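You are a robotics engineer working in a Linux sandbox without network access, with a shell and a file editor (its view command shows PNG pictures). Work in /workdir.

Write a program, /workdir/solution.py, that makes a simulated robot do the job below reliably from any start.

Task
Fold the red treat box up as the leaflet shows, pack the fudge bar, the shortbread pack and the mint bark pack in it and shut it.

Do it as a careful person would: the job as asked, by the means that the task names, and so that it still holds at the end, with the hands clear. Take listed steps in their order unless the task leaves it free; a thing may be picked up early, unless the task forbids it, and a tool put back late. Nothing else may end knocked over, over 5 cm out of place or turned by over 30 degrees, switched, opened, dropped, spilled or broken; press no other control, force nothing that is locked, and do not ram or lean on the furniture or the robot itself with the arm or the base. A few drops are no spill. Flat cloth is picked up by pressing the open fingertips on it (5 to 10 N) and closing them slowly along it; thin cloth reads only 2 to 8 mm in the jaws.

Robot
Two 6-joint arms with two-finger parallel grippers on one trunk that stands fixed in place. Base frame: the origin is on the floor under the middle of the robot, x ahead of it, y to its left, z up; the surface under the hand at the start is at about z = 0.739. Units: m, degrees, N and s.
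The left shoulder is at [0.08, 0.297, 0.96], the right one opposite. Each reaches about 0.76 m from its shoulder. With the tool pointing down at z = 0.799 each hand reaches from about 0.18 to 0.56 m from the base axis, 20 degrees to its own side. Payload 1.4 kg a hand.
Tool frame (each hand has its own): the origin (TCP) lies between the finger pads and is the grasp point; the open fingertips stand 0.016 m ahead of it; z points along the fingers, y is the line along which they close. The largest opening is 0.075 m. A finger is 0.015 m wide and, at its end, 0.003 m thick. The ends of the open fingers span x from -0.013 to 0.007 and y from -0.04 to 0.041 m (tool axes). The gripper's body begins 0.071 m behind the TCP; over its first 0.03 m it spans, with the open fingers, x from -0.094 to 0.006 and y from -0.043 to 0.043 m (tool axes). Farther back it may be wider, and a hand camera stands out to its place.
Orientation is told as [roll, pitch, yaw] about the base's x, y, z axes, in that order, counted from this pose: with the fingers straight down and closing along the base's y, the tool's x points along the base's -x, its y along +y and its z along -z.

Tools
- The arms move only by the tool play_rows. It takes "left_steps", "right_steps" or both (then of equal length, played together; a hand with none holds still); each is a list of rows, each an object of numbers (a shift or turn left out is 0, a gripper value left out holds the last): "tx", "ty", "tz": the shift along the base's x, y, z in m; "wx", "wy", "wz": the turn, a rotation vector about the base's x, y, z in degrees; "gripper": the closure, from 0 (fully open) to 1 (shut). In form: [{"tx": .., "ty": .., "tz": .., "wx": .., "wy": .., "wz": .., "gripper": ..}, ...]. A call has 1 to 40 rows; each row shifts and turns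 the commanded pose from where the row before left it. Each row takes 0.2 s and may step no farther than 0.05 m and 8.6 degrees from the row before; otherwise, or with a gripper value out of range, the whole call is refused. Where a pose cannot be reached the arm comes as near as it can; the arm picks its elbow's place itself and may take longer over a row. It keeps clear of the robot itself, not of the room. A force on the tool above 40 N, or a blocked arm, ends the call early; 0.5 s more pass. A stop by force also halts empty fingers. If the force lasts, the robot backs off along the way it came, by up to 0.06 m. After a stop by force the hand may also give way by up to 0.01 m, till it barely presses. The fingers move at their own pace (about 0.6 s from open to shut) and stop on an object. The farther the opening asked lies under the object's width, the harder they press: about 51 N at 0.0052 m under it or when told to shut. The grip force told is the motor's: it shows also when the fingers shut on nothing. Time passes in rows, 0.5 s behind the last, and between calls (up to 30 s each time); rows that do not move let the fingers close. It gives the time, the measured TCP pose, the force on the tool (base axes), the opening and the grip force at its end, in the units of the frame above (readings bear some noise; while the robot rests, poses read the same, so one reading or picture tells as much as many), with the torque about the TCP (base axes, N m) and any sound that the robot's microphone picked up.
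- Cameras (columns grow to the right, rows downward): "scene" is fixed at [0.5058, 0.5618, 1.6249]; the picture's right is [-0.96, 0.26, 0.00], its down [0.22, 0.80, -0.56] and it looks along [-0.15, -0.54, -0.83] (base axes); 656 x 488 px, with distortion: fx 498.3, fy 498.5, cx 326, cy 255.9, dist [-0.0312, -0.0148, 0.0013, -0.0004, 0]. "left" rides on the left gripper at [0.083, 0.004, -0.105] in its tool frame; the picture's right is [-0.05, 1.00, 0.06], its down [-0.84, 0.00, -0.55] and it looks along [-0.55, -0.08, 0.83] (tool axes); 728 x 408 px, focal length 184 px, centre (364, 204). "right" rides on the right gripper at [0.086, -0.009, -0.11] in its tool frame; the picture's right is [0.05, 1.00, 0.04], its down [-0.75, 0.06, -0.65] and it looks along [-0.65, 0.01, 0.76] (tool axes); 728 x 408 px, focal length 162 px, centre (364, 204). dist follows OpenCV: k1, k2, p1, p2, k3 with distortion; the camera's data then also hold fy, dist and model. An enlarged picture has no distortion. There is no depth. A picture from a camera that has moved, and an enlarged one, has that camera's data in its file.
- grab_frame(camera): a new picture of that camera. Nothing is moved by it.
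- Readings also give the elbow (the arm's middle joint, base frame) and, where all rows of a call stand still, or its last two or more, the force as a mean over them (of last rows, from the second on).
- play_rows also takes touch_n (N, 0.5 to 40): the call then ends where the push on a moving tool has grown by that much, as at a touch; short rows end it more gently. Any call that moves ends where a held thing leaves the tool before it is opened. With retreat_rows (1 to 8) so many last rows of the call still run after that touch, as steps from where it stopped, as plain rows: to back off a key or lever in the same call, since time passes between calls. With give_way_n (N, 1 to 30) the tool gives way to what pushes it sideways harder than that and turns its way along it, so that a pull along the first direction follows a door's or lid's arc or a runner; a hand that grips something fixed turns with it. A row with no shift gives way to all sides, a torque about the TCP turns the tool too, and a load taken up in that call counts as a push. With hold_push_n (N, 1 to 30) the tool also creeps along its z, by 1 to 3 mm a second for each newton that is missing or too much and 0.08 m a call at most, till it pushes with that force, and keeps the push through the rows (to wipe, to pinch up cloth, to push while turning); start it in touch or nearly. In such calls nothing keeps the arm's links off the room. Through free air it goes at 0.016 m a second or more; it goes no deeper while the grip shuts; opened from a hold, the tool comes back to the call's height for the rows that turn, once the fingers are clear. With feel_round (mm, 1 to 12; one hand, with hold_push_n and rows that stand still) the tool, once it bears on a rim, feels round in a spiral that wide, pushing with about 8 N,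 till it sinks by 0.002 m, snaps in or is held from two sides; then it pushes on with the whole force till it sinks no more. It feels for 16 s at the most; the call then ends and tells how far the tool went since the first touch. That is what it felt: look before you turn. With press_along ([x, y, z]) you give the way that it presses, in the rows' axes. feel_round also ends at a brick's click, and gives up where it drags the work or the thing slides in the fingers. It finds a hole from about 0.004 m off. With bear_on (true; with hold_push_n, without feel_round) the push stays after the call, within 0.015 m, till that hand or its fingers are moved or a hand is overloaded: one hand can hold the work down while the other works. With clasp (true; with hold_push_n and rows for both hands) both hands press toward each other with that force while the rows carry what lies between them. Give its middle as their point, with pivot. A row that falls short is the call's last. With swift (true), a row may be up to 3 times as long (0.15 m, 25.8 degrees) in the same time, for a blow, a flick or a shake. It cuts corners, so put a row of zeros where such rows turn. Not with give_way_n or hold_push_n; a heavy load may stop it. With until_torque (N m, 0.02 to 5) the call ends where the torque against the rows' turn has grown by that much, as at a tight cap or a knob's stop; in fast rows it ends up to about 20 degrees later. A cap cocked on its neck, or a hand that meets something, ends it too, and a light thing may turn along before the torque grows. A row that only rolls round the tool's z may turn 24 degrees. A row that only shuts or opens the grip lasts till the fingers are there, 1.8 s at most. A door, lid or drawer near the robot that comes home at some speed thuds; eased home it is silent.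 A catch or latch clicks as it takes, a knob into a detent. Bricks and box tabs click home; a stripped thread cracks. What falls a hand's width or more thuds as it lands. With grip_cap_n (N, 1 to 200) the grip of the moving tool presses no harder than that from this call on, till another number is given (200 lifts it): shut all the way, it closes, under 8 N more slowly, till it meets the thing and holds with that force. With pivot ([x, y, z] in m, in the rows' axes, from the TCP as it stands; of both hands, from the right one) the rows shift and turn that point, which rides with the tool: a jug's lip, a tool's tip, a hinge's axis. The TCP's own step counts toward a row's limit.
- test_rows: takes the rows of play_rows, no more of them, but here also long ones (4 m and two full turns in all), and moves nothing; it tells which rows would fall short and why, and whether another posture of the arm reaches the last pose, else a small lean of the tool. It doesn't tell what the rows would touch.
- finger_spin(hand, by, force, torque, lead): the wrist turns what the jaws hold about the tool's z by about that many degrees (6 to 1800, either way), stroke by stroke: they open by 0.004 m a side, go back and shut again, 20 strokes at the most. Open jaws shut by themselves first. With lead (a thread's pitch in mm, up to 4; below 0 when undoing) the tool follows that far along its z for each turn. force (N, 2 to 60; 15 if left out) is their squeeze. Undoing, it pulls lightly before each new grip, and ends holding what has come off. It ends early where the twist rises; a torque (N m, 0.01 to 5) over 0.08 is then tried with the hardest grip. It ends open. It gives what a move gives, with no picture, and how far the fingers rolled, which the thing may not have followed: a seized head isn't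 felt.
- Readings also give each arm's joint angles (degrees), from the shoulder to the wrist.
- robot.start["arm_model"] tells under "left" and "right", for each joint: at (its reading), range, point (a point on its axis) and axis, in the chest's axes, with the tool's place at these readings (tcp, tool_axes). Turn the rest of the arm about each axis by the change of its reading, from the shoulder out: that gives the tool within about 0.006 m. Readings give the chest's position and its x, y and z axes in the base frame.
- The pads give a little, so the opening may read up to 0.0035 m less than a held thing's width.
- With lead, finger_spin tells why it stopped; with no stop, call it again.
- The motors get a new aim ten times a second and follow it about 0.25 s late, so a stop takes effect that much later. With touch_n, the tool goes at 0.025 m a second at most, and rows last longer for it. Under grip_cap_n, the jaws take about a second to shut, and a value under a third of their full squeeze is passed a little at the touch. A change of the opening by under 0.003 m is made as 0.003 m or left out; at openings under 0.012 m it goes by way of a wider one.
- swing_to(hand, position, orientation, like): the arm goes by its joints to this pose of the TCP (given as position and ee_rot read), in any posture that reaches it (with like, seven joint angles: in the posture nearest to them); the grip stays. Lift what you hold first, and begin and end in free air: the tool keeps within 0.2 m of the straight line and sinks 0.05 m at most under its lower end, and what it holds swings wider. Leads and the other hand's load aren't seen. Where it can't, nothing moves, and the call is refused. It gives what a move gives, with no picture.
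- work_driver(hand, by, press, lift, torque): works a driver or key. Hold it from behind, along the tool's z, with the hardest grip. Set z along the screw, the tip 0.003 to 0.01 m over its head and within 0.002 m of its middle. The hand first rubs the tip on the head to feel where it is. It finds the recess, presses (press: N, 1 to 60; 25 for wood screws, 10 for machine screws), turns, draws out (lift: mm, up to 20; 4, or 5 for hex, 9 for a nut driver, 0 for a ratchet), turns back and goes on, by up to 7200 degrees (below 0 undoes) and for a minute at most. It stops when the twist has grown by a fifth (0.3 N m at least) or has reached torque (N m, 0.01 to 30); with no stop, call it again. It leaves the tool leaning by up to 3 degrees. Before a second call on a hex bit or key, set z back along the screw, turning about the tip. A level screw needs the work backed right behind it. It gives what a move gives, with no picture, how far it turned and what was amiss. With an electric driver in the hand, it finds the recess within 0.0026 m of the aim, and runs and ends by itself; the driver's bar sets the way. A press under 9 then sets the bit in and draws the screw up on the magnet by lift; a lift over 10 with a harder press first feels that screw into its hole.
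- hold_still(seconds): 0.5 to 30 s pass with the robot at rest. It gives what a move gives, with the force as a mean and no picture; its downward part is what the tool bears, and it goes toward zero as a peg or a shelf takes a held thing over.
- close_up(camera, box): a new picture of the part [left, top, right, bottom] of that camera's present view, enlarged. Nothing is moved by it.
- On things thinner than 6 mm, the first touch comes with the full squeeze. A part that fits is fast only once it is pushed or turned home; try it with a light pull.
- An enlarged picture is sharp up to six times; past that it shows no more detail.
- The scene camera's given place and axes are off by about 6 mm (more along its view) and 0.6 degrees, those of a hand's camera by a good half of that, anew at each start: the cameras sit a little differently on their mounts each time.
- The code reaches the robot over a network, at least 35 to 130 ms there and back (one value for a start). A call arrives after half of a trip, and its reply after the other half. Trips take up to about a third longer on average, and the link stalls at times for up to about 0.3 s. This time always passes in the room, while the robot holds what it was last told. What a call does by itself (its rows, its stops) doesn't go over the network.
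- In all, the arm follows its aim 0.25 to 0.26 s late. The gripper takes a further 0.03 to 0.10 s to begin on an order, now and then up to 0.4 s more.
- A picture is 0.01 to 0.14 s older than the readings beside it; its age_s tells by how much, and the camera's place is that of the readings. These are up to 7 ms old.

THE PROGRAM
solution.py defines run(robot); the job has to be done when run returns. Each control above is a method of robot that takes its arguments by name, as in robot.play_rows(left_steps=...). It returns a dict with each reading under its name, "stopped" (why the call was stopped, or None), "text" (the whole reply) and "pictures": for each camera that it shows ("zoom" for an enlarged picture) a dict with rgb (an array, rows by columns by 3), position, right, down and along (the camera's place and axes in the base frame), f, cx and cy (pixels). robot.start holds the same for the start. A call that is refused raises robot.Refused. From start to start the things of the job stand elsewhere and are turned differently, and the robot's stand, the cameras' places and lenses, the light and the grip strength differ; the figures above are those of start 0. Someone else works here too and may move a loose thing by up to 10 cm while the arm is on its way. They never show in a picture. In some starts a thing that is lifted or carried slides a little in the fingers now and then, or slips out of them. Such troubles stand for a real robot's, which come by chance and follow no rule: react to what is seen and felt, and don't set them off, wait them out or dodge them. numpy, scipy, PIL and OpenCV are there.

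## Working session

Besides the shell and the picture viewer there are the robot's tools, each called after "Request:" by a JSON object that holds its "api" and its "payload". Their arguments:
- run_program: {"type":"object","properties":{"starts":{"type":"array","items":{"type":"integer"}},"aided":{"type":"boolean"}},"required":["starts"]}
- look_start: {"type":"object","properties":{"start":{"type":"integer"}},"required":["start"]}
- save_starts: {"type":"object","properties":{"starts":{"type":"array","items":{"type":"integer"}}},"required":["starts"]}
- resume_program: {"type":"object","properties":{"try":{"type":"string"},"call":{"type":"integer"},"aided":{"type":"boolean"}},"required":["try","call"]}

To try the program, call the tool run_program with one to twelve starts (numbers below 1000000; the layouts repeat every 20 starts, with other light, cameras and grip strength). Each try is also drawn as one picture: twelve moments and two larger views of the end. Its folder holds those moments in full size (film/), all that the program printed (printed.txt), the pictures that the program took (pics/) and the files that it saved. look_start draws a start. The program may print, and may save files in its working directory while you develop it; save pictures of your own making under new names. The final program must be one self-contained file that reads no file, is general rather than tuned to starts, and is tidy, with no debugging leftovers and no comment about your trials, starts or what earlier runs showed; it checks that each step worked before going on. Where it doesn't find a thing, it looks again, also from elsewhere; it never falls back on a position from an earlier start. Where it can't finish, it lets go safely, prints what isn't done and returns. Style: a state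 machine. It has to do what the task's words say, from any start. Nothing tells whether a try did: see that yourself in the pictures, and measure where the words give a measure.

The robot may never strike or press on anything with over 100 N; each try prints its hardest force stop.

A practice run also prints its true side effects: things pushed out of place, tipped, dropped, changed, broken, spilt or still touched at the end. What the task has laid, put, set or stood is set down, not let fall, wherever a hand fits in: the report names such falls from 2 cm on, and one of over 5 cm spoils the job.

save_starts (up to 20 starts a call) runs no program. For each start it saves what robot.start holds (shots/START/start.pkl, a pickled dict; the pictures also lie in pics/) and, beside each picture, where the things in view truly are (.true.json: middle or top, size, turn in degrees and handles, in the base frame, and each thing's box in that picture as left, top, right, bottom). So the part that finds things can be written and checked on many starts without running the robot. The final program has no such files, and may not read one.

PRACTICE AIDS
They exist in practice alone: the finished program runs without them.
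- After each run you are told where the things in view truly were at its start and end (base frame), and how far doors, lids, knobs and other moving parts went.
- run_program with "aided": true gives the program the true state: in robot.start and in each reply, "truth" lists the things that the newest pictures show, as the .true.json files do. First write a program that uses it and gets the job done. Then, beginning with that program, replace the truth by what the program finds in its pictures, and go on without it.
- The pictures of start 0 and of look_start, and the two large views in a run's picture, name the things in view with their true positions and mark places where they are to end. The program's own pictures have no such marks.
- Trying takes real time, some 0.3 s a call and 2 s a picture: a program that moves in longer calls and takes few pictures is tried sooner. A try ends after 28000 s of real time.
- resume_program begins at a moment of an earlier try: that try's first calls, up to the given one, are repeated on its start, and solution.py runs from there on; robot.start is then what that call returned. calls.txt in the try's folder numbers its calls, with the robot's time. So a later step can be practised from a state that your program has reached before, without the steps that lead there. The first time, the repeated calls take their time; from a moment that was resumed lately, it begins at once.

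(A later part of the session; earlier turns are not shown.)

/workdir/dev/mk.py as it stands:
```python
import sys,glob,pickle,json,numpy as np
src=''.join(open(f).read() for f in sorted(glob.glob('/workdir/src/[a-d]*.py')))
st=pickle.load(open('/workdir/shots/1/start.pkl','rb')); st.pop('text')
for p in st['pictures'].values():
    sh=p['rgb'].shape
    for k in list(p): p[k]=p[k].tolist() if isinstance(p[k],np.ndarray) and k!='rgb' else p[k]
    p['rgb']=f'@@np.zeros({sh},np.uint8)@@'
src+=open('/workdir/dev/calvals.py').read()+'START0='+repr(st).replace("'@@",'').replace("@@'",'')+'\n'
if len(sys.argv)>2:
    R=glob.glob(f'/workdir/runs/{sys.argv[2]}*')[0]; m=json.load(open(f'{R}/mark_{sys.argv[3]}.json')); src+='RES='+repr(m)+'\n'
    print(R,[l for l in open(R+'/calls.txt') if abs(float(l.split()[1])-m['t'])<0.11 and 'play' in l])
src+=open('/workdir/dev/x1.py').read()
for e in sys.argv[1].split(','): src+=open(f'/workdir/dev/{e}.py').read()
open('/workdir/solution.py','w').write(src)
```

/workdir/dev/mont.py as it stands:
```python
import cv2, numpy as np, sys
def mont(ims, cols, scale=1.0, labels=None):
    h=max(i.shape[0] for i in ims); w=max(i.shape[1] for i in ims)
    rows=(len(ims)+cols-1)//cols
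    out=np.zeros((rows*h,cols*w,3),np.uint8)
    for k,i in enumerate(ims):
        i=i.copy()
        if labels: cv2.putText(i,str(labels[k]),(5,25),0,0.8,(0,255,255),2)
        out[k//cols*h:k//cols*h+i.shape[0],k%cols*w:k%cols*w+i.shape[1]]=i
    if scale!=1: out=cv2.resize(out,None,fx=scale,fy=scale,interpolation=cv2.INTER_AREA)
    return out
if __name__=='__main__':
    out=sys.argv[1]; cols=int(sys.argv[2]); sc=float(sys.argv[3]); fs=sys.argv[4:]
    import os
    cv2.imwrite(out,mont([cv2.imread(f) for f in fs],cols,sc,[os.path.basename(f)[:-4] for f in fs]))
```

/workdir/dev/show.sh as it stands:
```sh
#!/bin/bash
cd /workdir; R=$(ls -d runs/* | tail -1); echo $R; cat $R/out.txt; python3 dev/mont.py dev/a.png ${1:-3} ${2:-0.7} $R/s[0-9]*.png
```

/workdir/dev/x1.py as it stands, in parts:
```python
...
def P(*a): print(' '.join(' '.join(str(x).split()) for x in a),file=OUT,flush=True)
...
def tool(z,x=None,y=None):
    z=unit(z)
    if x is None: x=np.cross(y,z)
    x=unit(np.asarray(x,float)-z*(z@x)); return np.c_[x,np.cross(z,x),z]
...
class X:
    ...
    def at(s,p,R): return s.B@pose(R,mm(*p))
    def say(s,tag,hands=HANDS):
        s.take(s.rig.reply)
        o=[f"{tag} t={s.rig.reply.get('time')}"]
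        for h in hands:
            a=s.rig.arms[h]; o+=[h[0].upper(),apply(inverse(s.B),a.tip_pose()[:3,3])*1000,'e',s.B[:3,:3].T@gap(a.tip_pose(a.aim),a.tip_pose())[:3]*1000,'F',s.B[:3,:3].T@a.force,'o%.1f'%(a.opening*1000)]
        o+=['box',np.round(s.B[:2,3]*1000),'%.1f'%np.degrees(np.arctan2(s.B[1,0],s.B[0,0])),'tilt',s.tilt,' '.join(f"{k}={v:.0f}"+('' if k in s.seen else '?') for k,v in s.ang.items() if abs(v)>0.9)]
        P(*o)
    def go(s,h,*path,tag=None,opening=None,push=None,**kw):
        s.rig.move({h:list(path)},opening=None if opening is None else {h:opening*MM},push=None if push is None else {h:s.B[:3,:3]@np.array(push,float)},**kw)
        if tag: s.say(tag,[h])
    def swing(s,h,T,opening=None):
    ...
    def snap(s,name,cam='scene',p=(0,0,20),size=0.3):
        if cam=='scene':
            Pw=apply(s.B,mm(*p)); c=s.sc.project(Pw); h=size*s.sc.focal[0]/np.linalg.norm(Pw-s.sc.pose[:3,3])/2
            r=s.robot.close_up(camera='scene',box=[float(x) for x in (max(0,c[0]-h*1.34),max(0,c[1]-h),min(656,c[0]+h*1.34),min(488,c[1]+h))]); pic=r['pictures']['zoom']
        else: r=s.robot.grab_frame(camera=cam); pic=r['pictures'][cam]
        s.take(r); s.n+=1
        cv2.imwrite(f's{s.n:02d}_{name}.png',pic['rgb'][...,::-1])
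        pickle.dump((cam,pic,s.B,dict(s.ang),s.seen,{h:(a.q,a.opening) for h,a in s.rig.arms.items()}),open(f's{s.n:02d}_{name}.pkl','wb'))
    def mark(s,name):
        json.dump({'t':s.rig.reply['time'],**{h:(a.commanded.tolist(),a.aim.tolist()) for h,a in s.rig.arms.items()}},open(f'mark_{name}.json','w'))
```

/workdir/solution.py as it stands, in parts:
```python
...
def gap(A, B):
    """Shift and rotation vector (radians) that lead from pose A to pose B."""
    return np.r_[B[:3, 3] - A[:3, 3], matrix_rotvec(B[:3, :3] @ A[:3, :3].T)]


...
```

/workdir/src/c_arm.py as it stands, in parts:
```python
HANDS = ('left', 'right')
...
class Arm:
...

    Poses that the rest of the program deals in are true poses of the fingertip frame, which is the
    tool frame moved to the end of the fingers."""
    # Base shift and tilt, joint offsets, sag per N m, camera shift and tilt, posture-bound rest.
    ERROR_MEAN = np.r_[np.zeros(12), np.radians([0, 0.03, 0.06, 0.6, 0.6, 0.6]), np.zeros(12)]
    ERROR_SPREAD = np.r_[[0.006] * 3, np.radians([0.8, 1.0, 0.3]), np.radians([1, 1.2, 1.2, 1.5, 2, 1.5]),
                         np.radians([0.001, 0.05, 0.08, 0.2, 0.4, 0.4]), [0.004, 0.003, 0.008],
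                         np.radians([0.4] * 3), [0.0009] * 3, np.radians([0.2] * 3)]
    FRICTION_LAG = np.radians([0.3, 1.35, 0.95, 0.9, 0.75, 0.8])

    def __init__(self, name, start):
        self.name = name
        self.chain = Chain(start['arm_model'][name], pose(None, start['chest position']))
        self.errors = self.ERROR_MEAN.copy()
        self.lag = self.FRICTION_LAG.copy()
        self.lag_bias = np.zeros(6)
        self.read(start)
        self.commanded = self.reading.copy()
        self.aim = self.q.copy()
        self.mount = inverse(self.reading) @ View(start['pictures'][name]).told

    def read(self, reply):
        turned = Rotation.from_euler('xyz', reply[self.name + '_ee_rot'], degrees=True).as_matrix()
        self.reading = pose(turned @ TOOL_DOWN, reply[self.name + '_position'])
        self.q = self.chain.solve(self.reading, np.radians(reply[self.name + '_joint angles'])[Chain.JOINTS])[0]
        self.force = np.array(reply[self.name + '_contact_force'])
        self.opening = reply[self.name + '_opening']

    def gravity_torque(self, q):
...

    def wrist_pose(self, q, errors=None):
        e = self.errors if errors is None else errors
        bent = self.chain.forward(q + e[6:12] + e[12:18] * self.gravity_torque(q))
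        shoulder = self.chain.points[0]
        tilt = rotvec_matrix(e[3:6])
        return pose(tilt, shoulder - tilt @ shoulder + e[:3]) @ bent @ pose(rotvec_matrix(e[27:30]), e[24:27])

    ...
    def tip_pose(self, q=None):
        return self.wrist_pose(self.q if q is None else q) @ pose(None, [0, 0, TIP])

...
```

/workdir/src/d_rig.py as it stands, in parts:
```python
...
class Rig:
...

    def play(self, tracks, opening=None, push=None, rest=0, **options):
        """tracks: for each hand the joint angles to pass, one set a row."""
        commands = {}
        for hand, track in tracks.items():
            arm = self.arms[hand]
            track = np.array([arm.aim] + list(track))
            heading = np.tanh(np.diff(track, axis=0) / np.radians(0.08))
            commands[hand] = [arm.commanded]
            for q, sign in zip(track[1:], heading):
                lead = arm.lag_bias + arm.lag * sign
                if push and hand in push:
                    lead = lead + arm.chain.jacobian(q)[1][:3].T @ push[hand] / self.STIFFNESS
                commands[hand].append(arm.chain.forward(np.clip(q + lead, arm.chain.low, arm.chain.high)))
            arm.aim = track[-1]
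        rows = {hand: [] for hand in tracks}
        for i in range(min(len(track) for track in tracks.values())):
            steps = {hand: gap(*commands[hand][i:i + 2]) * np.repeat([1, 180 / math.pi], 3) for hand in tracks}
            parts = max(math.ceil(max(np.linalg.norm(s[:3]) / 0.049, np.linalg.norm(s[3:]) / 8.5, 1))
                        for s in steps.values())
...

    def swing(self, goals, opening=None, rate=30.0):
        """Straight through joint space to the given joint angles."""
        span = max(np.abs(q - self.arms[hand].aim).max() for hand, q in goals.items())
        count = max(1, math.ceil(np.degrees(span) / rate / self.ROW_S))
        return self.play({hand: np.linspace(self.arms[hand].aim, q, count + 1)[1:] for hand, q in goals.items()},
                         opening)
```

Request:
{"api": "run_program", "payload": {"starts": [1], "aided": true}}

```text
start 1: the program ran to its end; ended at 23 s after 19 calls; force stops 0; side effects: treat box is still touched; treat box back is still touched; picture: runs/008_start1/film.png
truly, at the start (base frame, m): red treat box middle [0.365, 0.037, 0.74], turned -179.0 degrees; fudge bar middle [0.206, 0.441, 0.749], turned -117.0 degrees; red treat box inside top [0.365, 0.035, 0.742], turned -179.0 degrees; shortbread pack middle [0.525, 0.138, 0.748], turned -92.0 degrees; mint bark pack middle [0.586, -0.322, 0.748], turned 9.0 degrees; red treat box wall top middle [0.363, 0.181, 0.74], turned to -0.0 degrees (shut 90.0, open 0.0); red treat box front wall middle [0.363, 0.153, 0.74], turned to -0.0 degrees (shut 90.0, open 0.0); red treat box inner wall middle [0.362, 0.208, 0.74], turned to 0.0 degrees (shut 90.0, open 0.0); red treat box right front ear middle [0.252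, 0.153, 0.74], turned to -0.0 degrees (shut 90.0, open 0.0); red treat box left front ear middle [0.474, 0.156, 0.74], turned to -0.0 degrees (shut 90.0, open 0.0); red treat box right back ear middle [0.255, -0.081, 0.74], turned to 0.0 degrees (shut 90.0, open 0.0); red treat box right side middle [0.253, 0.035, 0.74], turned to 0.0 degrees (shut 90.0, open 0.0); red treat box back wall middle [0.366, -0.08, 0.74], turned to -0.0 degrees (shut 90.0, open 0.0); red treat box left side middle [0.476, 0.038, 0.74], turned to 0.0 degrees (shut 90.0, open 0.0); red treat box right lid wing middle [0.267, -0.195, 0.74], turned to 0.0 degrees (shut 90.0, open 0.0); red treat box lid middle [0.368, -0.191, 0.74], turned to 0.0 degrees (shut 90.0, open 0.0)
truly, at the end (base frame, m): red treat box middle [0.368, 0.038, 0.74], turned 180.0 degrees; fudge bar middle [0.206, 0.441, 0.749], turned -117.0 degrees; red treat box inside top [0.368, 0.036, 0.742], turned 180.0 degrees; shortbread pack middle [0.526, 0.138, 0.748], turned -91.0 degrees; mint bark pack middle [0.586, -0.322, 0.748], turned 9.0 degrees; red treat box back wall middle [0.368, -0.078, 0.74], turned to 0.1 degrees (shut 90.0, open 0.0); red treat box right side middle [0.257, 0.038, 0.741], turned to 1.4 degrees (shut 90.0, open 0.0); red treat box right front ear middle [0.258, 0.156, 0.741], turned to -0.1 degrees (shut 90.0, open 0.0); red treat box right back ear middle [0.257, -0.077, 0.741], turned to 1.2 degrees (shut 90.0, open 0.0); red treat box left back ear middle [0.479, -0.078, 0.741], turned to 1.2 degrees (shut 90.0, open 0.0); red treat box front wall middle [0.369, 0.154, 0.741], turned to -0.3 degrees (shut 90.0, open 0.0); red treat box left side middle [0.479, 0.037, 0.74], turned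 to 0.0 degrees (shut 90.0, open 0.0); red treat box lid middle [0.367, -0.189, 0.74], turned to -0.0 degrees (shut 90.0, open 0.0); red treat box wall top middle [0.369, 0.182, 0.74], turned to -0.0 degrees (shut 90.0, open 0.0); red treat box right lid wing middle [0.266, -0.192, 0.74], turned to 0.0 degrees (shut 90.0, open 0.0); red treat box inner wall middle [0.369, 0.209, 0.74], turned to -0.0 degrees (shut 90.0, open 0.0)
truly, parts that move: red treat box wall top turns from 90 (shut) to 0 (open) degrees: -0 at the start, -0 to -0 on the way, -0 at the end; red treat box front wall turns from 90 (shut) to 0 (open) degrees: -0 at the start, -0.3 to -0 on the way, -0.3 at the end; red treat box inner wall turns from 90 (shut) to 0 (open) degrees: 0 at the start, 0 to 0 on the way, -0 at the end; red treat box right front ear turns from 90 (shut) to 0 (open) degrees: -0 at the start, -0.1 to -0 on the way, -0.1 at the end; red treat box left front ear turns from 90 (shut) to 0 (open) degrees: -0 at the start, -0 to -0 on the way, -0 at the end; red treat box right back ear turns from 90 (shut) to 0 (open) degrees: 0 at the start, 0 to 1.2 on the way, 1.2 at the end; red treat box right side turns from 90 (shut) to 0 (open) degrees: 0 at the start, 0 to 1.4 on the way, 1.4 at the end; red treat box back wall turns from 90 (shut) to 0 (open) degrees: -0 at the start, -0 to 1.4 on the way, 0.1 at the end
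```

```bash
/workdir/dev/show.sh 2 0.8
```

```text
runs/008_start1
start t=0.0 L [ 12.1 -138.8 193.7] e [0. 0. 0.] F [ 0.1 -0.2 -0.6] o75.0 R [ 95.6 88. 233.7] e [0. 0. 0.] F [-0.4 0.4 0.7] o75.0 box [365. 37.] -179.1 tilt 0 
above t=8.5 R [ 7.8 75.3 7.5] e [ 7.9 5.2 -2.5] F [-0.4 0.4 4.4] o39.8 box [365. 37.] -179.1 tilt 0 
touch t=9.5 R [ 7.4 74.7 6.7] e [7.3 4.7 4.7] F [2.5 0.6 8.3] o39.8 box [365. 37.] -179.2 tilt 0 
press4 t=10.4 R [ 7. 75.2 6.8] e [7. 5.2 4.8] F [3.5 3.3 6.7] o39.8 box [365. 37.] -179.2 tilt 0 
press8 t=11.2 R [ 7. 75.8 6.2] e [7. 5.8 4.2] F [ 2.1 0.6 11. ] o39.8 box [365. 37.] -179.2 tilt 0 
press16 t=12.1 R [ 7. 76.6 5.1] e [7. 6.6 3.1] F [ 1.9 -0.1 18. ] o39.6 box [365. 37.] -179.2 tilt 0 
press10 t=12.9 R [ 7.1 76.1 5.6] e [7.1 6.1 3.6] F [ 2.1 1.4 14.5] o39.6 box [365. 37.] -179.2 tilt 0 
above t=14.3 L [151. -49.6 5.2] e [ 6. -9.7 -2.8] F [-2.2 -0.9 1.3] o0.0 box [365. 37.] -179.2 tilt 0 
touch t=15.6 L [147.8 -45. -1. ] e [ 2.8 -5. 0. ] F [-0.3 -1.1 9.6] o0.0 box [365. 37.] -179.2 tilt 0 
edge t=17.4 L [145.5 -46.1 -0.7] e [ 7.5 -6.1 0.3] F [ 5.2 -4.2 5.6] o0.0 box [365. 37.] -179.2 tilt 0 
edge t=18.2 L [133.7 -45.4 0.5] e [-4.4 -6. 1.5] F [ 7. -3.6 1.5] o0.0 box [366. 37.] -179.4 tilt 0 
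up5 t=19.5 L [133. -45.2 5.6] e [-5.2 -7. 2.2] F [ 4.2 0.4 -5.8] o0.0 box [367. 37.] 180.0 tilt 1 back ear+=1 side+=1 back=1 back ear-=1
up10 t=20.8 L [131.7 -44.7 9.7] e [-5.5 -5.8 2. ] F [ 2.7 -0.1 -5. ] o0.0 box [368. 38.] 179.7 tilt 0 back ear+=1 side+=1 back ear-=1
up20 t=22.4 L [113.5 -36.5 22.6] e [-20. 3.5 6.5] F [ 1.8 0.5 -4.6] o0.0 box [368. 38.] 179.7 tilt 0 back ear+=1 side+=1 back ear-=1
```

View /workdir/dev/a.png

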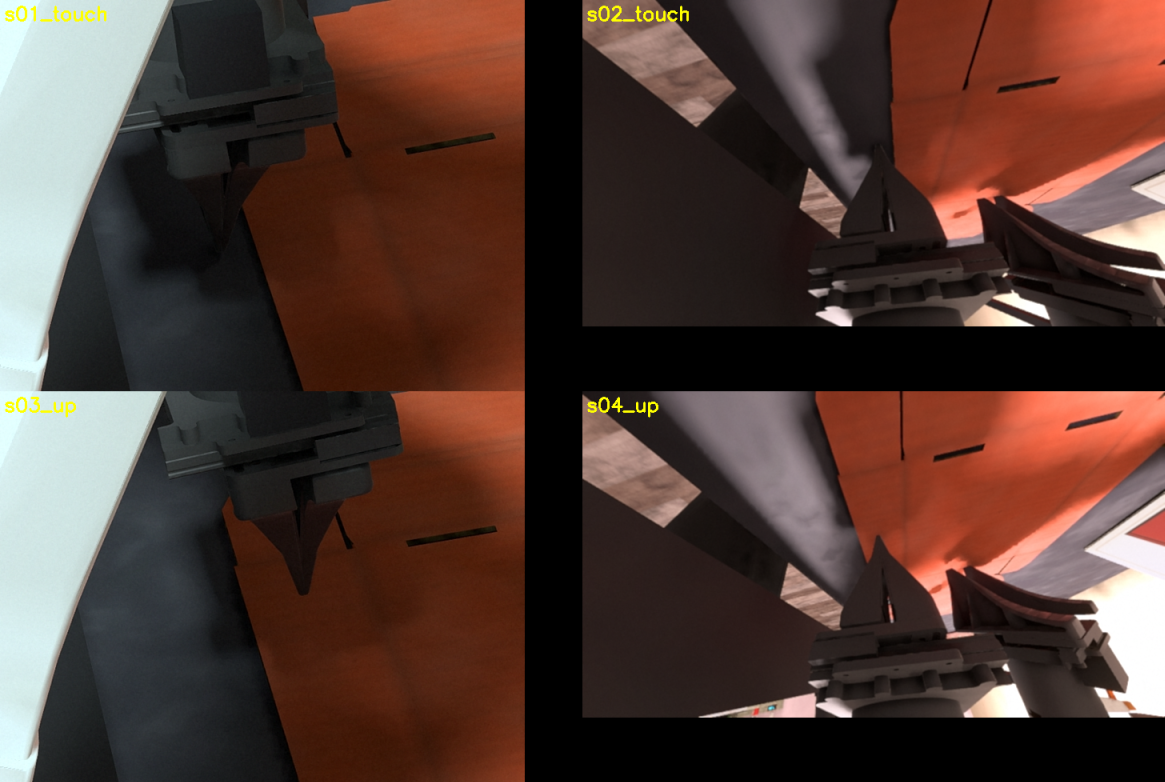

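```bash
cd /workdir; cat > dev/e5.py <<'E'

def run(robot):
    x=X(robot); np.set_printoptions(precision=2)
    A=x.rig.arms
    for a in A.values(): a.lag=a.lag*0
    q0=np.radians([15,25,85,55,90,0]); x.rig.swing({h:q0 for h in HANDS})
    def ramp(d,n,tag,rest=0):
        b={h:A[h].q.copy() for h in HANDS}
        x.rig.play({h:np.linspace(A[h].aim,A[h].aim+np.radians(d),n+1)[1:] for h in HANDS},rest=rest)
        P(tag,*[np.degrees(A[h].aim-A[h].q) for h in HANDS])
    d=np.array([1,-1,1,1,1,1.])
    for n in (1,3,10,30):
        for sg in (1,-1): ramp(d*6*sg,n,f'{sg} n{n}')
    ramp(d*0,1,'rest',20)
    for i in range(7): ramp(-d*0.12,1,'step')
    ramp(d*1.2,3,'back')
    for i in range(9): ramp(d*0.2,1,'step')
    for q in ([15,45,50,55,70,60],[15,0,120,20,110,-60]):
        x.rig.swing({h:np.radians(q) for h in HANDS})
        for sg in (1,-1): ramp(d*6*sg,15,f'{sg} g={np.round(A["left"].gravity_torque(A["left"].q),1)}')
E
python3 dev/mk.py e5
```

```text
(no output)
```

Request:
{"api": "run_program", "payload": {"starts": [1], "aided": true}}

```text
start 1: the program ran to its end; ended at 68 s after 33 calls; force stops 0; side effects: none; picture: runs/009_start1/film.png
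truly, at the start (base frame, m): red treat box middle [0.365, 0.037, 0.74], turned -179.0 degrees; fudge bar middle [0.206, 0.441, 0.749], turned -117.0 degrees; red treat box inside top [0.365, 0.035, 0.742], turned -179.0 degrees; shortbread pack middle [0.525, 0.138, 0.748], turned -92.0 degrees; mint bark pack middle [0.586, -0.322, 0.748], turned 9.0 degrees; red treat box wall top middle [0.363, 0.181, 0.74], turned to -0.0 degrees (shut 90.0, open 0.0); red treat box front wall middle [0.363, 0.153, 0.74], turned to -0.0 degrees (shut 90.0, open 0.0); red treat box inner wall middle [0.362, 0.208, 0.74], turned to 0.0 degrees (shut 90.0, open 0.0); red treat box right front ear middle [0.252, 0.153, 0.74], turned to -0.0 degrees (shut 90.0, open 0.0); red treat box left front ear middle [0.474, 0.156, 0.74], turned to -0.0 degrees (shut 90.0, open 0.0); red treat box right back ear middle [0.255, -0.081, 0.74], turned to 0.0 degrees (shut 90.0, open 0.0); red treat box right side middle [0.253, 0.035, 0.74], turned to 0.0 degrees (shut 90.0, open 0.0); red treat box back wall middle [0.366, -0.08, 0.74], turned to -0.0 degrees (shut 90.0, open 0.0); red treat box left side middle [0.476, 0.038, 0.74], turned to 0.0 degrees (shut 90.0, open 0.0); red treat box right lid wing middle [0.267, -0.195, 0.74], turned to 0.0 degrees (shut 90.0, open 0.0); red treat box lid middle [0.368, -0.191, 0.74], turned to 0.0 degrees (shut 90.0, open 0.0)
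truly, at the end (base frame, m): red treat box middle [0.365, 0.037, 0.74], turned -179.0 degrees; fudge bar middle [0.206, 0.441, 0.749], turned -117.0 degrees; red treat box inside top [0.365, 0.035, 0.742], turned -179.0 degrees; shortbread pack middle [0.525, 0.138, 0.748], turned -92.0 degrees; mint bark pack middle [0.586, -0.322, 0.748], turned 9.0 degrees; red treat box lid flap middle [0.369, -0.297, 0.74], turned to 0.0 degrees (shut 90.0, open 0.0); red treat box left lid wing middle [0.469, -0.192, 0.74], turned to 0.0 degrees (shut 90.0, open 0.0); red treat box inner wall middle [0.362, 0.208, 0.74], turned to 0.0 degrees (shut 90.0, open 0.0); red treat box lid middle [0.368, -0.191, 0.74], turned to 0.0 degrees (shut 90.0, open 0.0); red treat box wall top middle [0.363, 0.181, 0.74], turned to -0.0 degrees (shut 90.0, open 0.0); red treat box left front ear middle [0.474, 0.156, 0.74], turned to -0.0 degrees (shut 90.0, open 0.0); red treat box front wall middle [0.363, 0.153, 0.74], turned to -0.0 degrees (shut 90.0, open 0.0); red treat box right lid wing middle [0.267, -0.195, 0.74], turned to 0.0 degrees (shut 90.0, open 0.0); treat box leaflet middle [0.679, 0.13, 0.871], turned -88.0 degrees; red treat box left back ear middle [0.477, -0.077, 0.74], turned to 0.0 degrees (shut 90.0, open 0.0); red treat box back wall middle [0.366, -0.08, 0.74], turned to -0.0 degrees (shut 90.0, open 0.0)
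truly, parts that move: red treat box wall top turns from 90 (shut) to 0 (open) degrees: -0 at the start, -0 to -0 on the way, -0 at the end; red treat box front wall turns from 90 (shut) to 0 (open) degrees: -0 at the start, -0 to -0 on the way, -0 at the end; red treat box inner wall turns from 90 (shut) to 0 (open) degrees: 0 at the start, 0 to 0 on the way, 0 at the end; red treat box right front ear turns from 90 (shut) to 0 (open) degrees: -0 at the start, -0 to -0 on the way, -0 at the end; red treat box left front ear turns from 90 (shut) to 0 (open) degrees: -0 at the start, -0 to -0 on the way, -0 at the end; red treat box right back ear turns from 90 (shut) to 0 (open) degrees: 0 at the start, 0 to 0 on the way, 0 at the end; red treat box right side turns from 90 (shut) to 0 (open) degrees: 0 at the start, 0 to 0 on the way, 0 at the end; red treat box back wall turns from 90 (shut) to 0 (open) degrees: -0 at the start, -0 to -0 on the way, -0 at the end
```

```bash
cd /workdir; cat $(ls -d runs/* | tail -1)/out.txt
```

```text
1 n1 [ 0.23 -1.44 0.97 1.32 1.37 1.28] [ 0.18 -1.41 0.85 1.55 1.59 1.44]
-1 n1 [-0.26 1.18 -1.44 -0.97 -1.45 -1.43] [-0.31 0.9 -1.17 -1.17 -1.58 -1.57]
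1 n3 [ 0.38 -1.35 0.91 1.16 1.06 1.13] [ 0.35 -1.52 1.08 1.09 1.37 1.2 ]
-1 n3 [-0.41 1.26 -1.44 -0.94 -1.31 -1.28] [-0.07 1.34 -1.74 -0.92 -1.23 -0.94]
1 n10 [ 0.51 -1.26 0.64 1. 0.84 0.85] [ 0.39 -1.2 0.55 1.13 0.84 0.94]
-1 n10 [-0.47 1.17 -1.17 -0.81 -0.89 -0.76] [-0.16 0.84 -0.86 -1.18 -0.56 -0.65]
1 n30 [ 0.51 -1.14 0.22 1.08 0.82 0.66] [ 0.32 -1.07 0.15 1.28 0.81 0.67]
-1 n30 [-0.59 1.16 -1.28 -0.49 -0.94 -0.97] [-0.25 1.02 -0.96 -0.57 -0.64 -0.93]
rest [-0.49 1.16 -1.36 -0.31 -0.67 -0.68] [-0.25 1.06 -1.03 -0.33 -0.51 -0.82]
step [-0.6 0.99 -0.83 -0.58 -0.79 -0.78] [-0.29 1.06 -1.06 -0.52 -0.61 -0.87]
step [-0.45 0.95 -0.78 -0.7 -0.72 -0.55] [-0.38 0.93 -0.72 -0.65 -0.73 -0.96]
step [-0.53 0.99 -0.84 -0.81 -0.7 -0.54] [-0.42 0.86 -0.78 -0.75 -0.83 -1.01]
step [-0.52 0.83 -0.81 -0.8 -0.81 -0.63] [-0.23 0.92 -0.73 -0.77 -0.39 -0.53]
step [-0.5 0.92 -0.85 -0.57 -0.67 -0.51] [-0.33 0.85 -0.84 -0.91 -0.48 -0.53]
step [-0.5 1.03 -0.95 -0.7 -0.69 -0.62] [-0.32 0.82 -0.7 -1.04 -0.57 -0.53]
step [-0.61 0.85 -0.82 -0.77 -0.8 -0.72] [-0.22 0.96 -0.82 -0.98 -0.4 -0.34]
back [ 0.3 -0.3 0.3 0.86 0.4 0.48] [ 0.28 -0.17 0.29 0.34 0.55 0.67]
step [ 0.39 -0.46 0.23 0.9 0.6 0.68] [ 0.45 -0.33 0.29 0.5 0.71 0.74]
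step [ 0.37 -0.71 0.24 1.03 0.54 0.66] [ 0.3 -0.58 0.43 0.71 0.47 0.79]
step [ 0.35 -0.88 0.26 0.89 0.46 0.56] [ 0.51 -0.77 0.64 0.89 0.65 0.91]
step [ 0.44 -1.03 0.37 0.92 0.53 0.64] [ 0.33 -0.99 0.86 0.89 0.65 0.74]
step [ 0.38 -1.24 0.44 0.95 0.58 0.59] [ 0.42 -1.16 0.79 0.92 0.71 0.74]
step [ 0.49 -1.14 0.17 1.12 0.63 0.61] [ 0.45 -1.26 0.28 1.14 0.87 0.77]
step [ 0.4 -1.02 0.08 1.19 0.61 0.72] [ 0.34 -1.5 0.54 0.51 0.74 0.76]
step [ 0.39 -1.07 0.11 1.19 0.62 0.52] [ 0.34 -1.63 0.7 0.58 0.77 0.67]
step [ 0.5 -1.16 0.2 0.99 0.69 0.54] [ 0.41 -1.43 0.72 0.74 0.74 0.74]
1 g=[ 0. 11.3 5.7 0.9 0.2 -0. ] [ 0.35 -1.53 0.45 0.91 0.76 0.59] [ 0.29 -1.61 0.44 1.05 0.45 0.68]
-1 g=[ 0. 10.9 5.6 0.8 0.2 -0. ] [-0.55 1.54 -1.67 -0.83 -1.08 -0.79] [-0.36 1.33 -1.17 -1.05 -0.99 -0.73]
1 g=[ 0. 5.9 5.7 1.1 -0.2 0. ] [ 0.38 -1.07 0.88 0.63 0.93 0.37] [ 0.32 -0.87 0.43 0.89 0.78 0.4 ]
-1 g=[ 0. 4.9 5.6 1. -0.3 0. ] [-0.42 0.88 -1.41 -1. -0.68 -0.61] [-0.37 0.98 -1.3 -1.12 -1. -1.1 ]
```

```bash
cd /workdir
python3 - <<'E'
s=open('src/c_arm.py').read()
s=s.replace("    FRICTION_LAG = np.radians([0.3, 1.35, 0.95, 0.9, 0.75, 0.8])\n","    FRICTION_LAG = np.radians([0.33, 0.28, 0.28, 0.75, 0.65, 0.6])\n    LAG_PER_NM = np.radians([0, 0.09, 0.08, 0, 0, 0])\n")
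s=s.replace("        self.lag = self.FRICTION_LAG.copy()\n        self.lag_bias = np.zeros(6)\n","        self.lag_bias = np.radians([0, 0, -0.35, 0.1, 0, 0])\n        self.lead = np.zeros(6)\n")
s=s.replace("    def wrist_pose(","    def lag(self, q):\n        return self.FRICTION_LAG + self.LAG_PER_NM * np.abs(self.gravity_torque(q))\n\n    def wrist_pose(")
open('src/c_arm.py','w').write(s)
s=open('src/d_rig.py').read()
s=s.replace("""                lead = arm.lag_bias + arm.lag * sign
""","""                lead = arm.lead = arm.lag_bias + arm.lag(q) * sign if leads is None else leads[hand]
""")
s=s.replace("def play(self, tracks, opening=None, push=None, rest=0, **options):","def play(self, tracks, opening=None, push=None, rest=0, leads=None, **options):")
s=s.replace("    def swing(","""    def settle(self, hands, within=0.0012, tries=4, push=None):
        \"\"\"Nudges the joints against their friction till the fingertips are where they were sent.\"\"\"
        for _ in range(tries):
            leads = {}
            for hand in hands:
                arm = self.arms[hand]
                if np.linalg.norm(gap(arm.tip_pose(), arm.tip_pose(arm.aim))[:3]) > within:
                    error = arm.aim - arm.q
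                    sign = np.sign(error) * (np.abs(error) > np.radians([0.07, 0.07, 0.07, 0.12, 0.15, 0.4]))
                    strain = sign * (arm.lead - arm.lag_bias + error)
                    leads[hand] = arm.lag_bias + sign * np.maximum(strain, 0.8 * arm.lag(arm.q))
            if not leads:
                break
            self.play({hand: [self.arms[hand].aim] for hand in leads}, push=push, leads=leads)

    def swing(""")
open('src/d_rig.py','w').write(s)
s=open('dev/x1.py').read()
s=s.replace("def go(s,h,*path,tag=None,","def go(s,h,*path,settle=0,tag=None,").replace("        if tag: s.say(tag,[h])","        if settle: s.rig.settle([h],tries=settle)\n        if tag: s.say(tag,[h])")
open('dev/x1.py','w').write(s)
E
cat > dev/e4.py <<'E'

def run(robot):
    x=X(robot); x.say('start')
    Rr=tool([0.35,-0.4,-1],y=[0.75,0.66,0]); Rl=tool([-0.45,0,-1],x=[0,-1,0])
    x.swing('right',x.at((60,20,90),Rr),opening=0); x.swing('left',x.at((145,-30,90),Rl),opening=0)
    x.go('right',x.at((60,20,15),Rr),tag='above')
    for i in range(3): x.rig.settle(['right'],tries=1,within=0.0005); x.say('settle',['right'])
    x.go('right',x.at((60,20,4),Rr),speed=0.02,tag='touch')
    x.go('right',x.at((60,20,4),Rr),push=(3,0,-20),tag='press')
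    x.go('left',x.at((141,-30,8),Rl),tag='above')
    for i in range(3): x.rig.settle(['left'],tries=1,within=0.0005); x.say('settle',['left'])
    x.go('left',x.at((141,-30,-1),Rl),speed=0.02,push=(0,0,-1),tag='touch')
    x.go('left',x.at((137,-30,-1),Rl),speed=0.01,push=(-4,0,-2),tag='edge')
    x.go('left',x.at((136,-30,-1),Rl),speed=0.01,push=(-10,0,-2),tag='edge')
    x.snap('touch',p=(130,-30,20),size=0.15); x.snap('touch','left')
    for a in (3,6,9,12):
        x.go('left',x.at((86.5+49*math.cos(a/57.3),-30,-1+50*math.sin(a/57.3)),Rl),speed=0.01,push=(-10,0,0),tag=f'up{a}')
    x.snap('up',p=(130,-30,20),size=0.15); x.snap('up','left')
    x.mark('up')
    x.go('left',x.at((150,-30,10),Rl),speed=0.02,tag='off')
E
python3 dev/mk.py e4
```

```text
(no output)
```

Request:
{"api": "run_program", "payload": {"starts": [1], "aided": true}}

```text
start 1: the program ran to its end; ended at 28 s after 24 calls; force stops 0; side effects: treat box is still touched; picture: runs/010_start1/film.png
truly, at the start (base frame, m): red treat box middle [0.365, 0.037, 0.74], turned -179.0 degrees; fudge bar middle [0.206, 0.441, 0.749], turned -117.0 degrees; red treat box inside top [0.365, 0.035, 0.742], turned -179.0 degrees; shortbread pack middle [0.525, 0.138, 0.748], turned -92.0 degrees; mint bark pack middle [0.586, -0.322, 0.748], turned 9.0 degrees; red treat box wall top middle [0.363, 0.181, 0.74], turned to -0.0 degrees (shut 90.0, open 0.0); red treat box front wall middle [0.363, 0.153, 0.74], turned to -0.0 degrees (shut 90.0, open 0.0); red treat box inner wall middle [0.362, 0.208, 0.74], turned to 0.0 degrees (shut 90.0, open 0.0); red treat box right front ear middle [0.252, 0.153, 0.74], turned to -0.0 degrees (shut 90.0, open 0.0); red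 treat box left front ear middle [0.474, 0.156, 0.74], turned to -0.0 degrees (shut 90.0, open 0.0); red treat box right back ear middle [0.255, -0.081, 0.74], turned to 0.0 degrees (shut 90.0, open 0.0); red treat box right side middle [0.253, 0.035, 0.74], turned to 0.0 degrees (shut 90.0, open 0.0); red treat box back wall middle [0.366, -0.08, 0.74], turned to -0.0 degrees (shut 90.0, open 0.0); red treat box left side middle [0.476, 0.038, 0.74], turned to 0.0 degrees (shut 90.0, open 0.0); red treat box right lid wing middle [0.267, -0.195, 0.74], turned to 0.0 degrees (shut 90.0, open 0.0); red treat box lid middle [0.368, -0.191, 0.74], turned to 0.0 degrees (shut 90.0, open 0.0)
truly, at the end (base frame, m): red treat box middle [0.365, 0.037, 0.74], turned -179.0 degrees; fudge bar middle [0.206, 0.441, 0.749], turned -117.0 degrees; red treat box inside top [0.365, 0.035, 0.742], turned -179.0 degrees; shortbread pack middle [0.525, 0.138, 0.748], turned -92.0 degrees; mint bark pack middle [0.586, -0.322, 0.748], turned 9.0 degrees; red treat box right side middle [0.253, 0.035, 0.74], turned to 0.0 degrees (shut 90.0, open 0.0); red treat box back wall middle [0.366, -0.079, 0.74], turned to 0.0 degrees (shut 90.0, open 0.0); red treat box right back ear middle [0.255, -0.08, 0.74], turned to 0.0 degrees (shut 90.0, open 0.0); red treat box front wall middle [0.363, 0.153, 0.74], turned to -0.0 degrees (shut 90.0, open 0.0); red treat box right front ear middle [0.252, 0.153, 0.74], turned to -0.0 degrees (shut 90.0, open 0.0); red treat box left side middle [0.476, 0.038, 0.74], turned to 0.0 degrees (shut 90.0, open 0.0); red treat box wall top middle [0.363, 0.181, 0.74], turned to -0.0 degrees (shut 90.0, open 0.0); red treat box left back ear middle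 [0.477, -0.077, 0.74], turned to 0.0 degrees (shut 90.0, open 0.0); red treat box inner wall middle [0.362, 0.208, 0.74], turned to -0.0 degrees (shut 90.0, open 0.0); red treat box lid middle [0.368, -0.19, 0.74], turned to -0.0 degrees (shut 90.0, open 0.0); red treat box right lid wing middle [0.267, -0.195, 0.74], turned to 0.0 degrees (shut 90.0, open 0.0)
truly, parts that move: red treat box wall top turns from 90 (shut) to 0 (open) degrees: -0 at the start, -0 to -0 on the way, -0 at the end; red treat box front wall turns from 90 (shut) to 0 (open) degrees: -0 at the start, -0 to -0 on the way, -0 at the end; red treat box inner wall turns from 90 (shut) to 0 (open) degrees: 0 at the start, 0 to 0 on the way, -0 at the end; red treat box right front ear turns from 90 (shut) to 0 (open) degrees: -0 at the start, -0 to -0 on the way, -0 at the end; red treat box left front ear turns from 90 (shut) to 0 (open) degrees: -0 at the start, -0 to -0 on the way, -0 at the end; red treat box right back ear turns from 90 (shut) to 0 (open) degrees: 0 at the start, 0 to 0 on the way, 0 at the end; red treat box right side turns from 90 (shut) to 0 (open) degrees: 0 at the start, 0 to 0 on the way, 0 at the end; red treat box back wall turns from 90 (shut) to 0 (open) degrees: -0 at the start, -0 to -0 on the way, 0 at the end
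NOTE None ['left hand out of reach, approached as far as the arm can: row 4 (row 4: the arm would meet the other arm; short by 0.012 m and 5.0 degrees)']
NOTE None ["left hand out of reach, approached as far as the arm can: row 1 (row 1: the arm would meet the robot's body; short by 0.026 m and 4.0 degrees)"]
NOTE None ["left hand out of reach, approached as far as the arm can: row 1 (row 1: the arm would meet the robot's body; short by 0.043 m and 3.0 degrees)"]
NOTE None ['left hand out of reach, approached as far as the arm can: row 7 (row 7: joint 4 at its end (1 is at the shoulder); short by 0.042 m and 8.0 degrees)']
NOTE None ['left hand out of reach, approached as far as the arm can: row 1 (row 1: joint 4 at its end (1 is at the shoulder); short by 0.007 m and 0.0 degrees)']
NOTE None ['left hand out of reach, approached as far as the arm can: row 1 (row 1: joint 4 at its end (1 is at the shoulder); short by 0.004 m and 0.0 degrees)']
```

```bash
/workdir/dev/show.sh 2 0.7
```

```text
runs/010_start1
start t=0.0 L [ 12.1 -138.8 193.7] e [0. 0. 0.] F [ 0.1 -0.2 -0.6] o75.0 R [ 95.6 88. 233.7] e [0. 0. 0.] F [-0.4 0.4 0.7] o75.0 box [365. 37.] -179.1 tilt 0 
above t=7.9 R [62.4 23. 15.1] e [2.4 3. 0.1] F [-0.9 -0.3 2.1] o0.0 box [365. 37.] -179.1 tilt 0 
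settle t=8.7 R [56.4 17.3 15.1] e [-3.6 -2.7 0.1] F [-0.8 0.8 0.6] o0.0 box [365. 37.] -179.1 tilt 0 
settle t=9.6 R [57.4 18.7 15.1] e [-2.6 -1.3 0.1] F [-0.6 -1.1 -0.2] o0.0 box [365. 37.] -179.1 tilt 0 
settle t=10.4 R [60.6 21.5 15. ] e [0.6 1.5 0. ] F [0.3 0.8 0.3] o0.0 box [365. 37.] -179.1 tilt 0 
touch t=11.6 R [57.7 18.7 5.1] e [-2.3 -1.3 1.1] F [-1.1 0.1 3.7] o0.0 box [365. 37.] -179.1 tilt 0 
press t=12.7 R [59. 20.5 2.1] e [-1. 0.5 -1.9] F [-1.3 0.7 18.5] o0.0 box [365. 37.] -179.1 tilt 0 
above t=14.1 L [ 27. -118.2 94.3] e [-114. -88.2 86.3] F [ 0.1 -0.2 1. ] o0.0 box [365. 37.] -179.1 tilt 0 
settle t=16.6 L [ 152.4 -120. 83.1] e [ 11.4 -89.9 75.1] F [-1. 3.7 -0.2] o0.0 box [365. 37.] -179.1 tilt 0 
settle t=17.4 L [ 151. -118.9 76. ] e [ 10. -88.9 68. ] F [-2.6 -1.4 3.6] o0.0 box [365. 37.] -179.1 tilt 0 
settle t=18.2 L [ 150.1 -116.4 75.3] e [ 9.2 -86.4 67.3] F [-1. -0.6 2.9] o0.0 box [365. 37.] -179.1 tilt 0 
touch t=20.3 L [ 58.2 -63.9 297.8] e [-82.7 -34. 298.8] F [ 5.5 -6.1 -5.8] o0.0 box [365. 37.] -179.2 tilt 0 
edge t=21.3 L [ 48.3 -60.7 305.3] e [-88.7 -30.7 306.3] F [ 5.9 -4.6 -7.4] o0.0 box [365. 37.] -179.2 tilt 0 
edge t=22.1 L [ 29.8 -60.5 316.5] e [-106.2 -30.5 317.5] F [ 6. -5.3 -7.2] o0.0 box [365. 37.] -179.2 tilt 0 
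up3 t=23.2 L [ 25.4 -61.8 320. ] e [-110. -31.8 318.3] F [ 5.8 -5.7 -5.7] o0.0 box [365. 37.] -179.2 tilt 0 
up6 t=24.3 L [ 25. -62.5 322. ] e [-110.2 -32.5 317.7] F [ 5.6 -6.4 -7.5] o0.0 box [365. 37.] -179.2 tilt 0 
up9 t=25.4 L [ 24.2 -63.4 322.3] e [-110.7 -33.4 315.4] F [ 2.9 -1.9 -3.5] o0.0 box [365. 37.] -179.2 tilt 0 
up12 t=26.2 L [ 24.2 -63.4 322.4] e [-110.3 -33.4 313. ] F [0.2 1.4 1.3] o0.0 box [365. 37.] -179.2 tilt 0 
off t=28.0 L [ 66.9 -69. 300.8] e [-83.1 -39. 290.8] F [-5.6 4.7 4. ] o0.0 box [365. 37.] -179.2 tilt 0 
```

```bash
cd /workdir && ls && wc -l src/*.py dev/*.py
```

```text
dev
pics
runs
shots
solution.py
src
start0
  102 src/a_kin.py
  112 src/b_box.py
   70 src/c_arm.py
   95 src/d_rig.py
    8 dev/L.py
   54 dev/cal1.py
   42 dev/cal2.py
   25 dev/cal3.py
   25 dev/cal4.py
    2 dev/calvals.py
   20 dev/e1.py
   26 dev/e2.py
   18 dev/e3.py
   20 dev/e4.py
   20 dev/e5.py
   19 dev/fr.py
   33 dev/geo.py
   14 dev/mk.py
   15 dev/mont.py
   24 dev/outline.py
   25 dev/rect.py
   13 dev/t.py
   47 dev/x0.py
   67 dev/x1.py
  896 total
```

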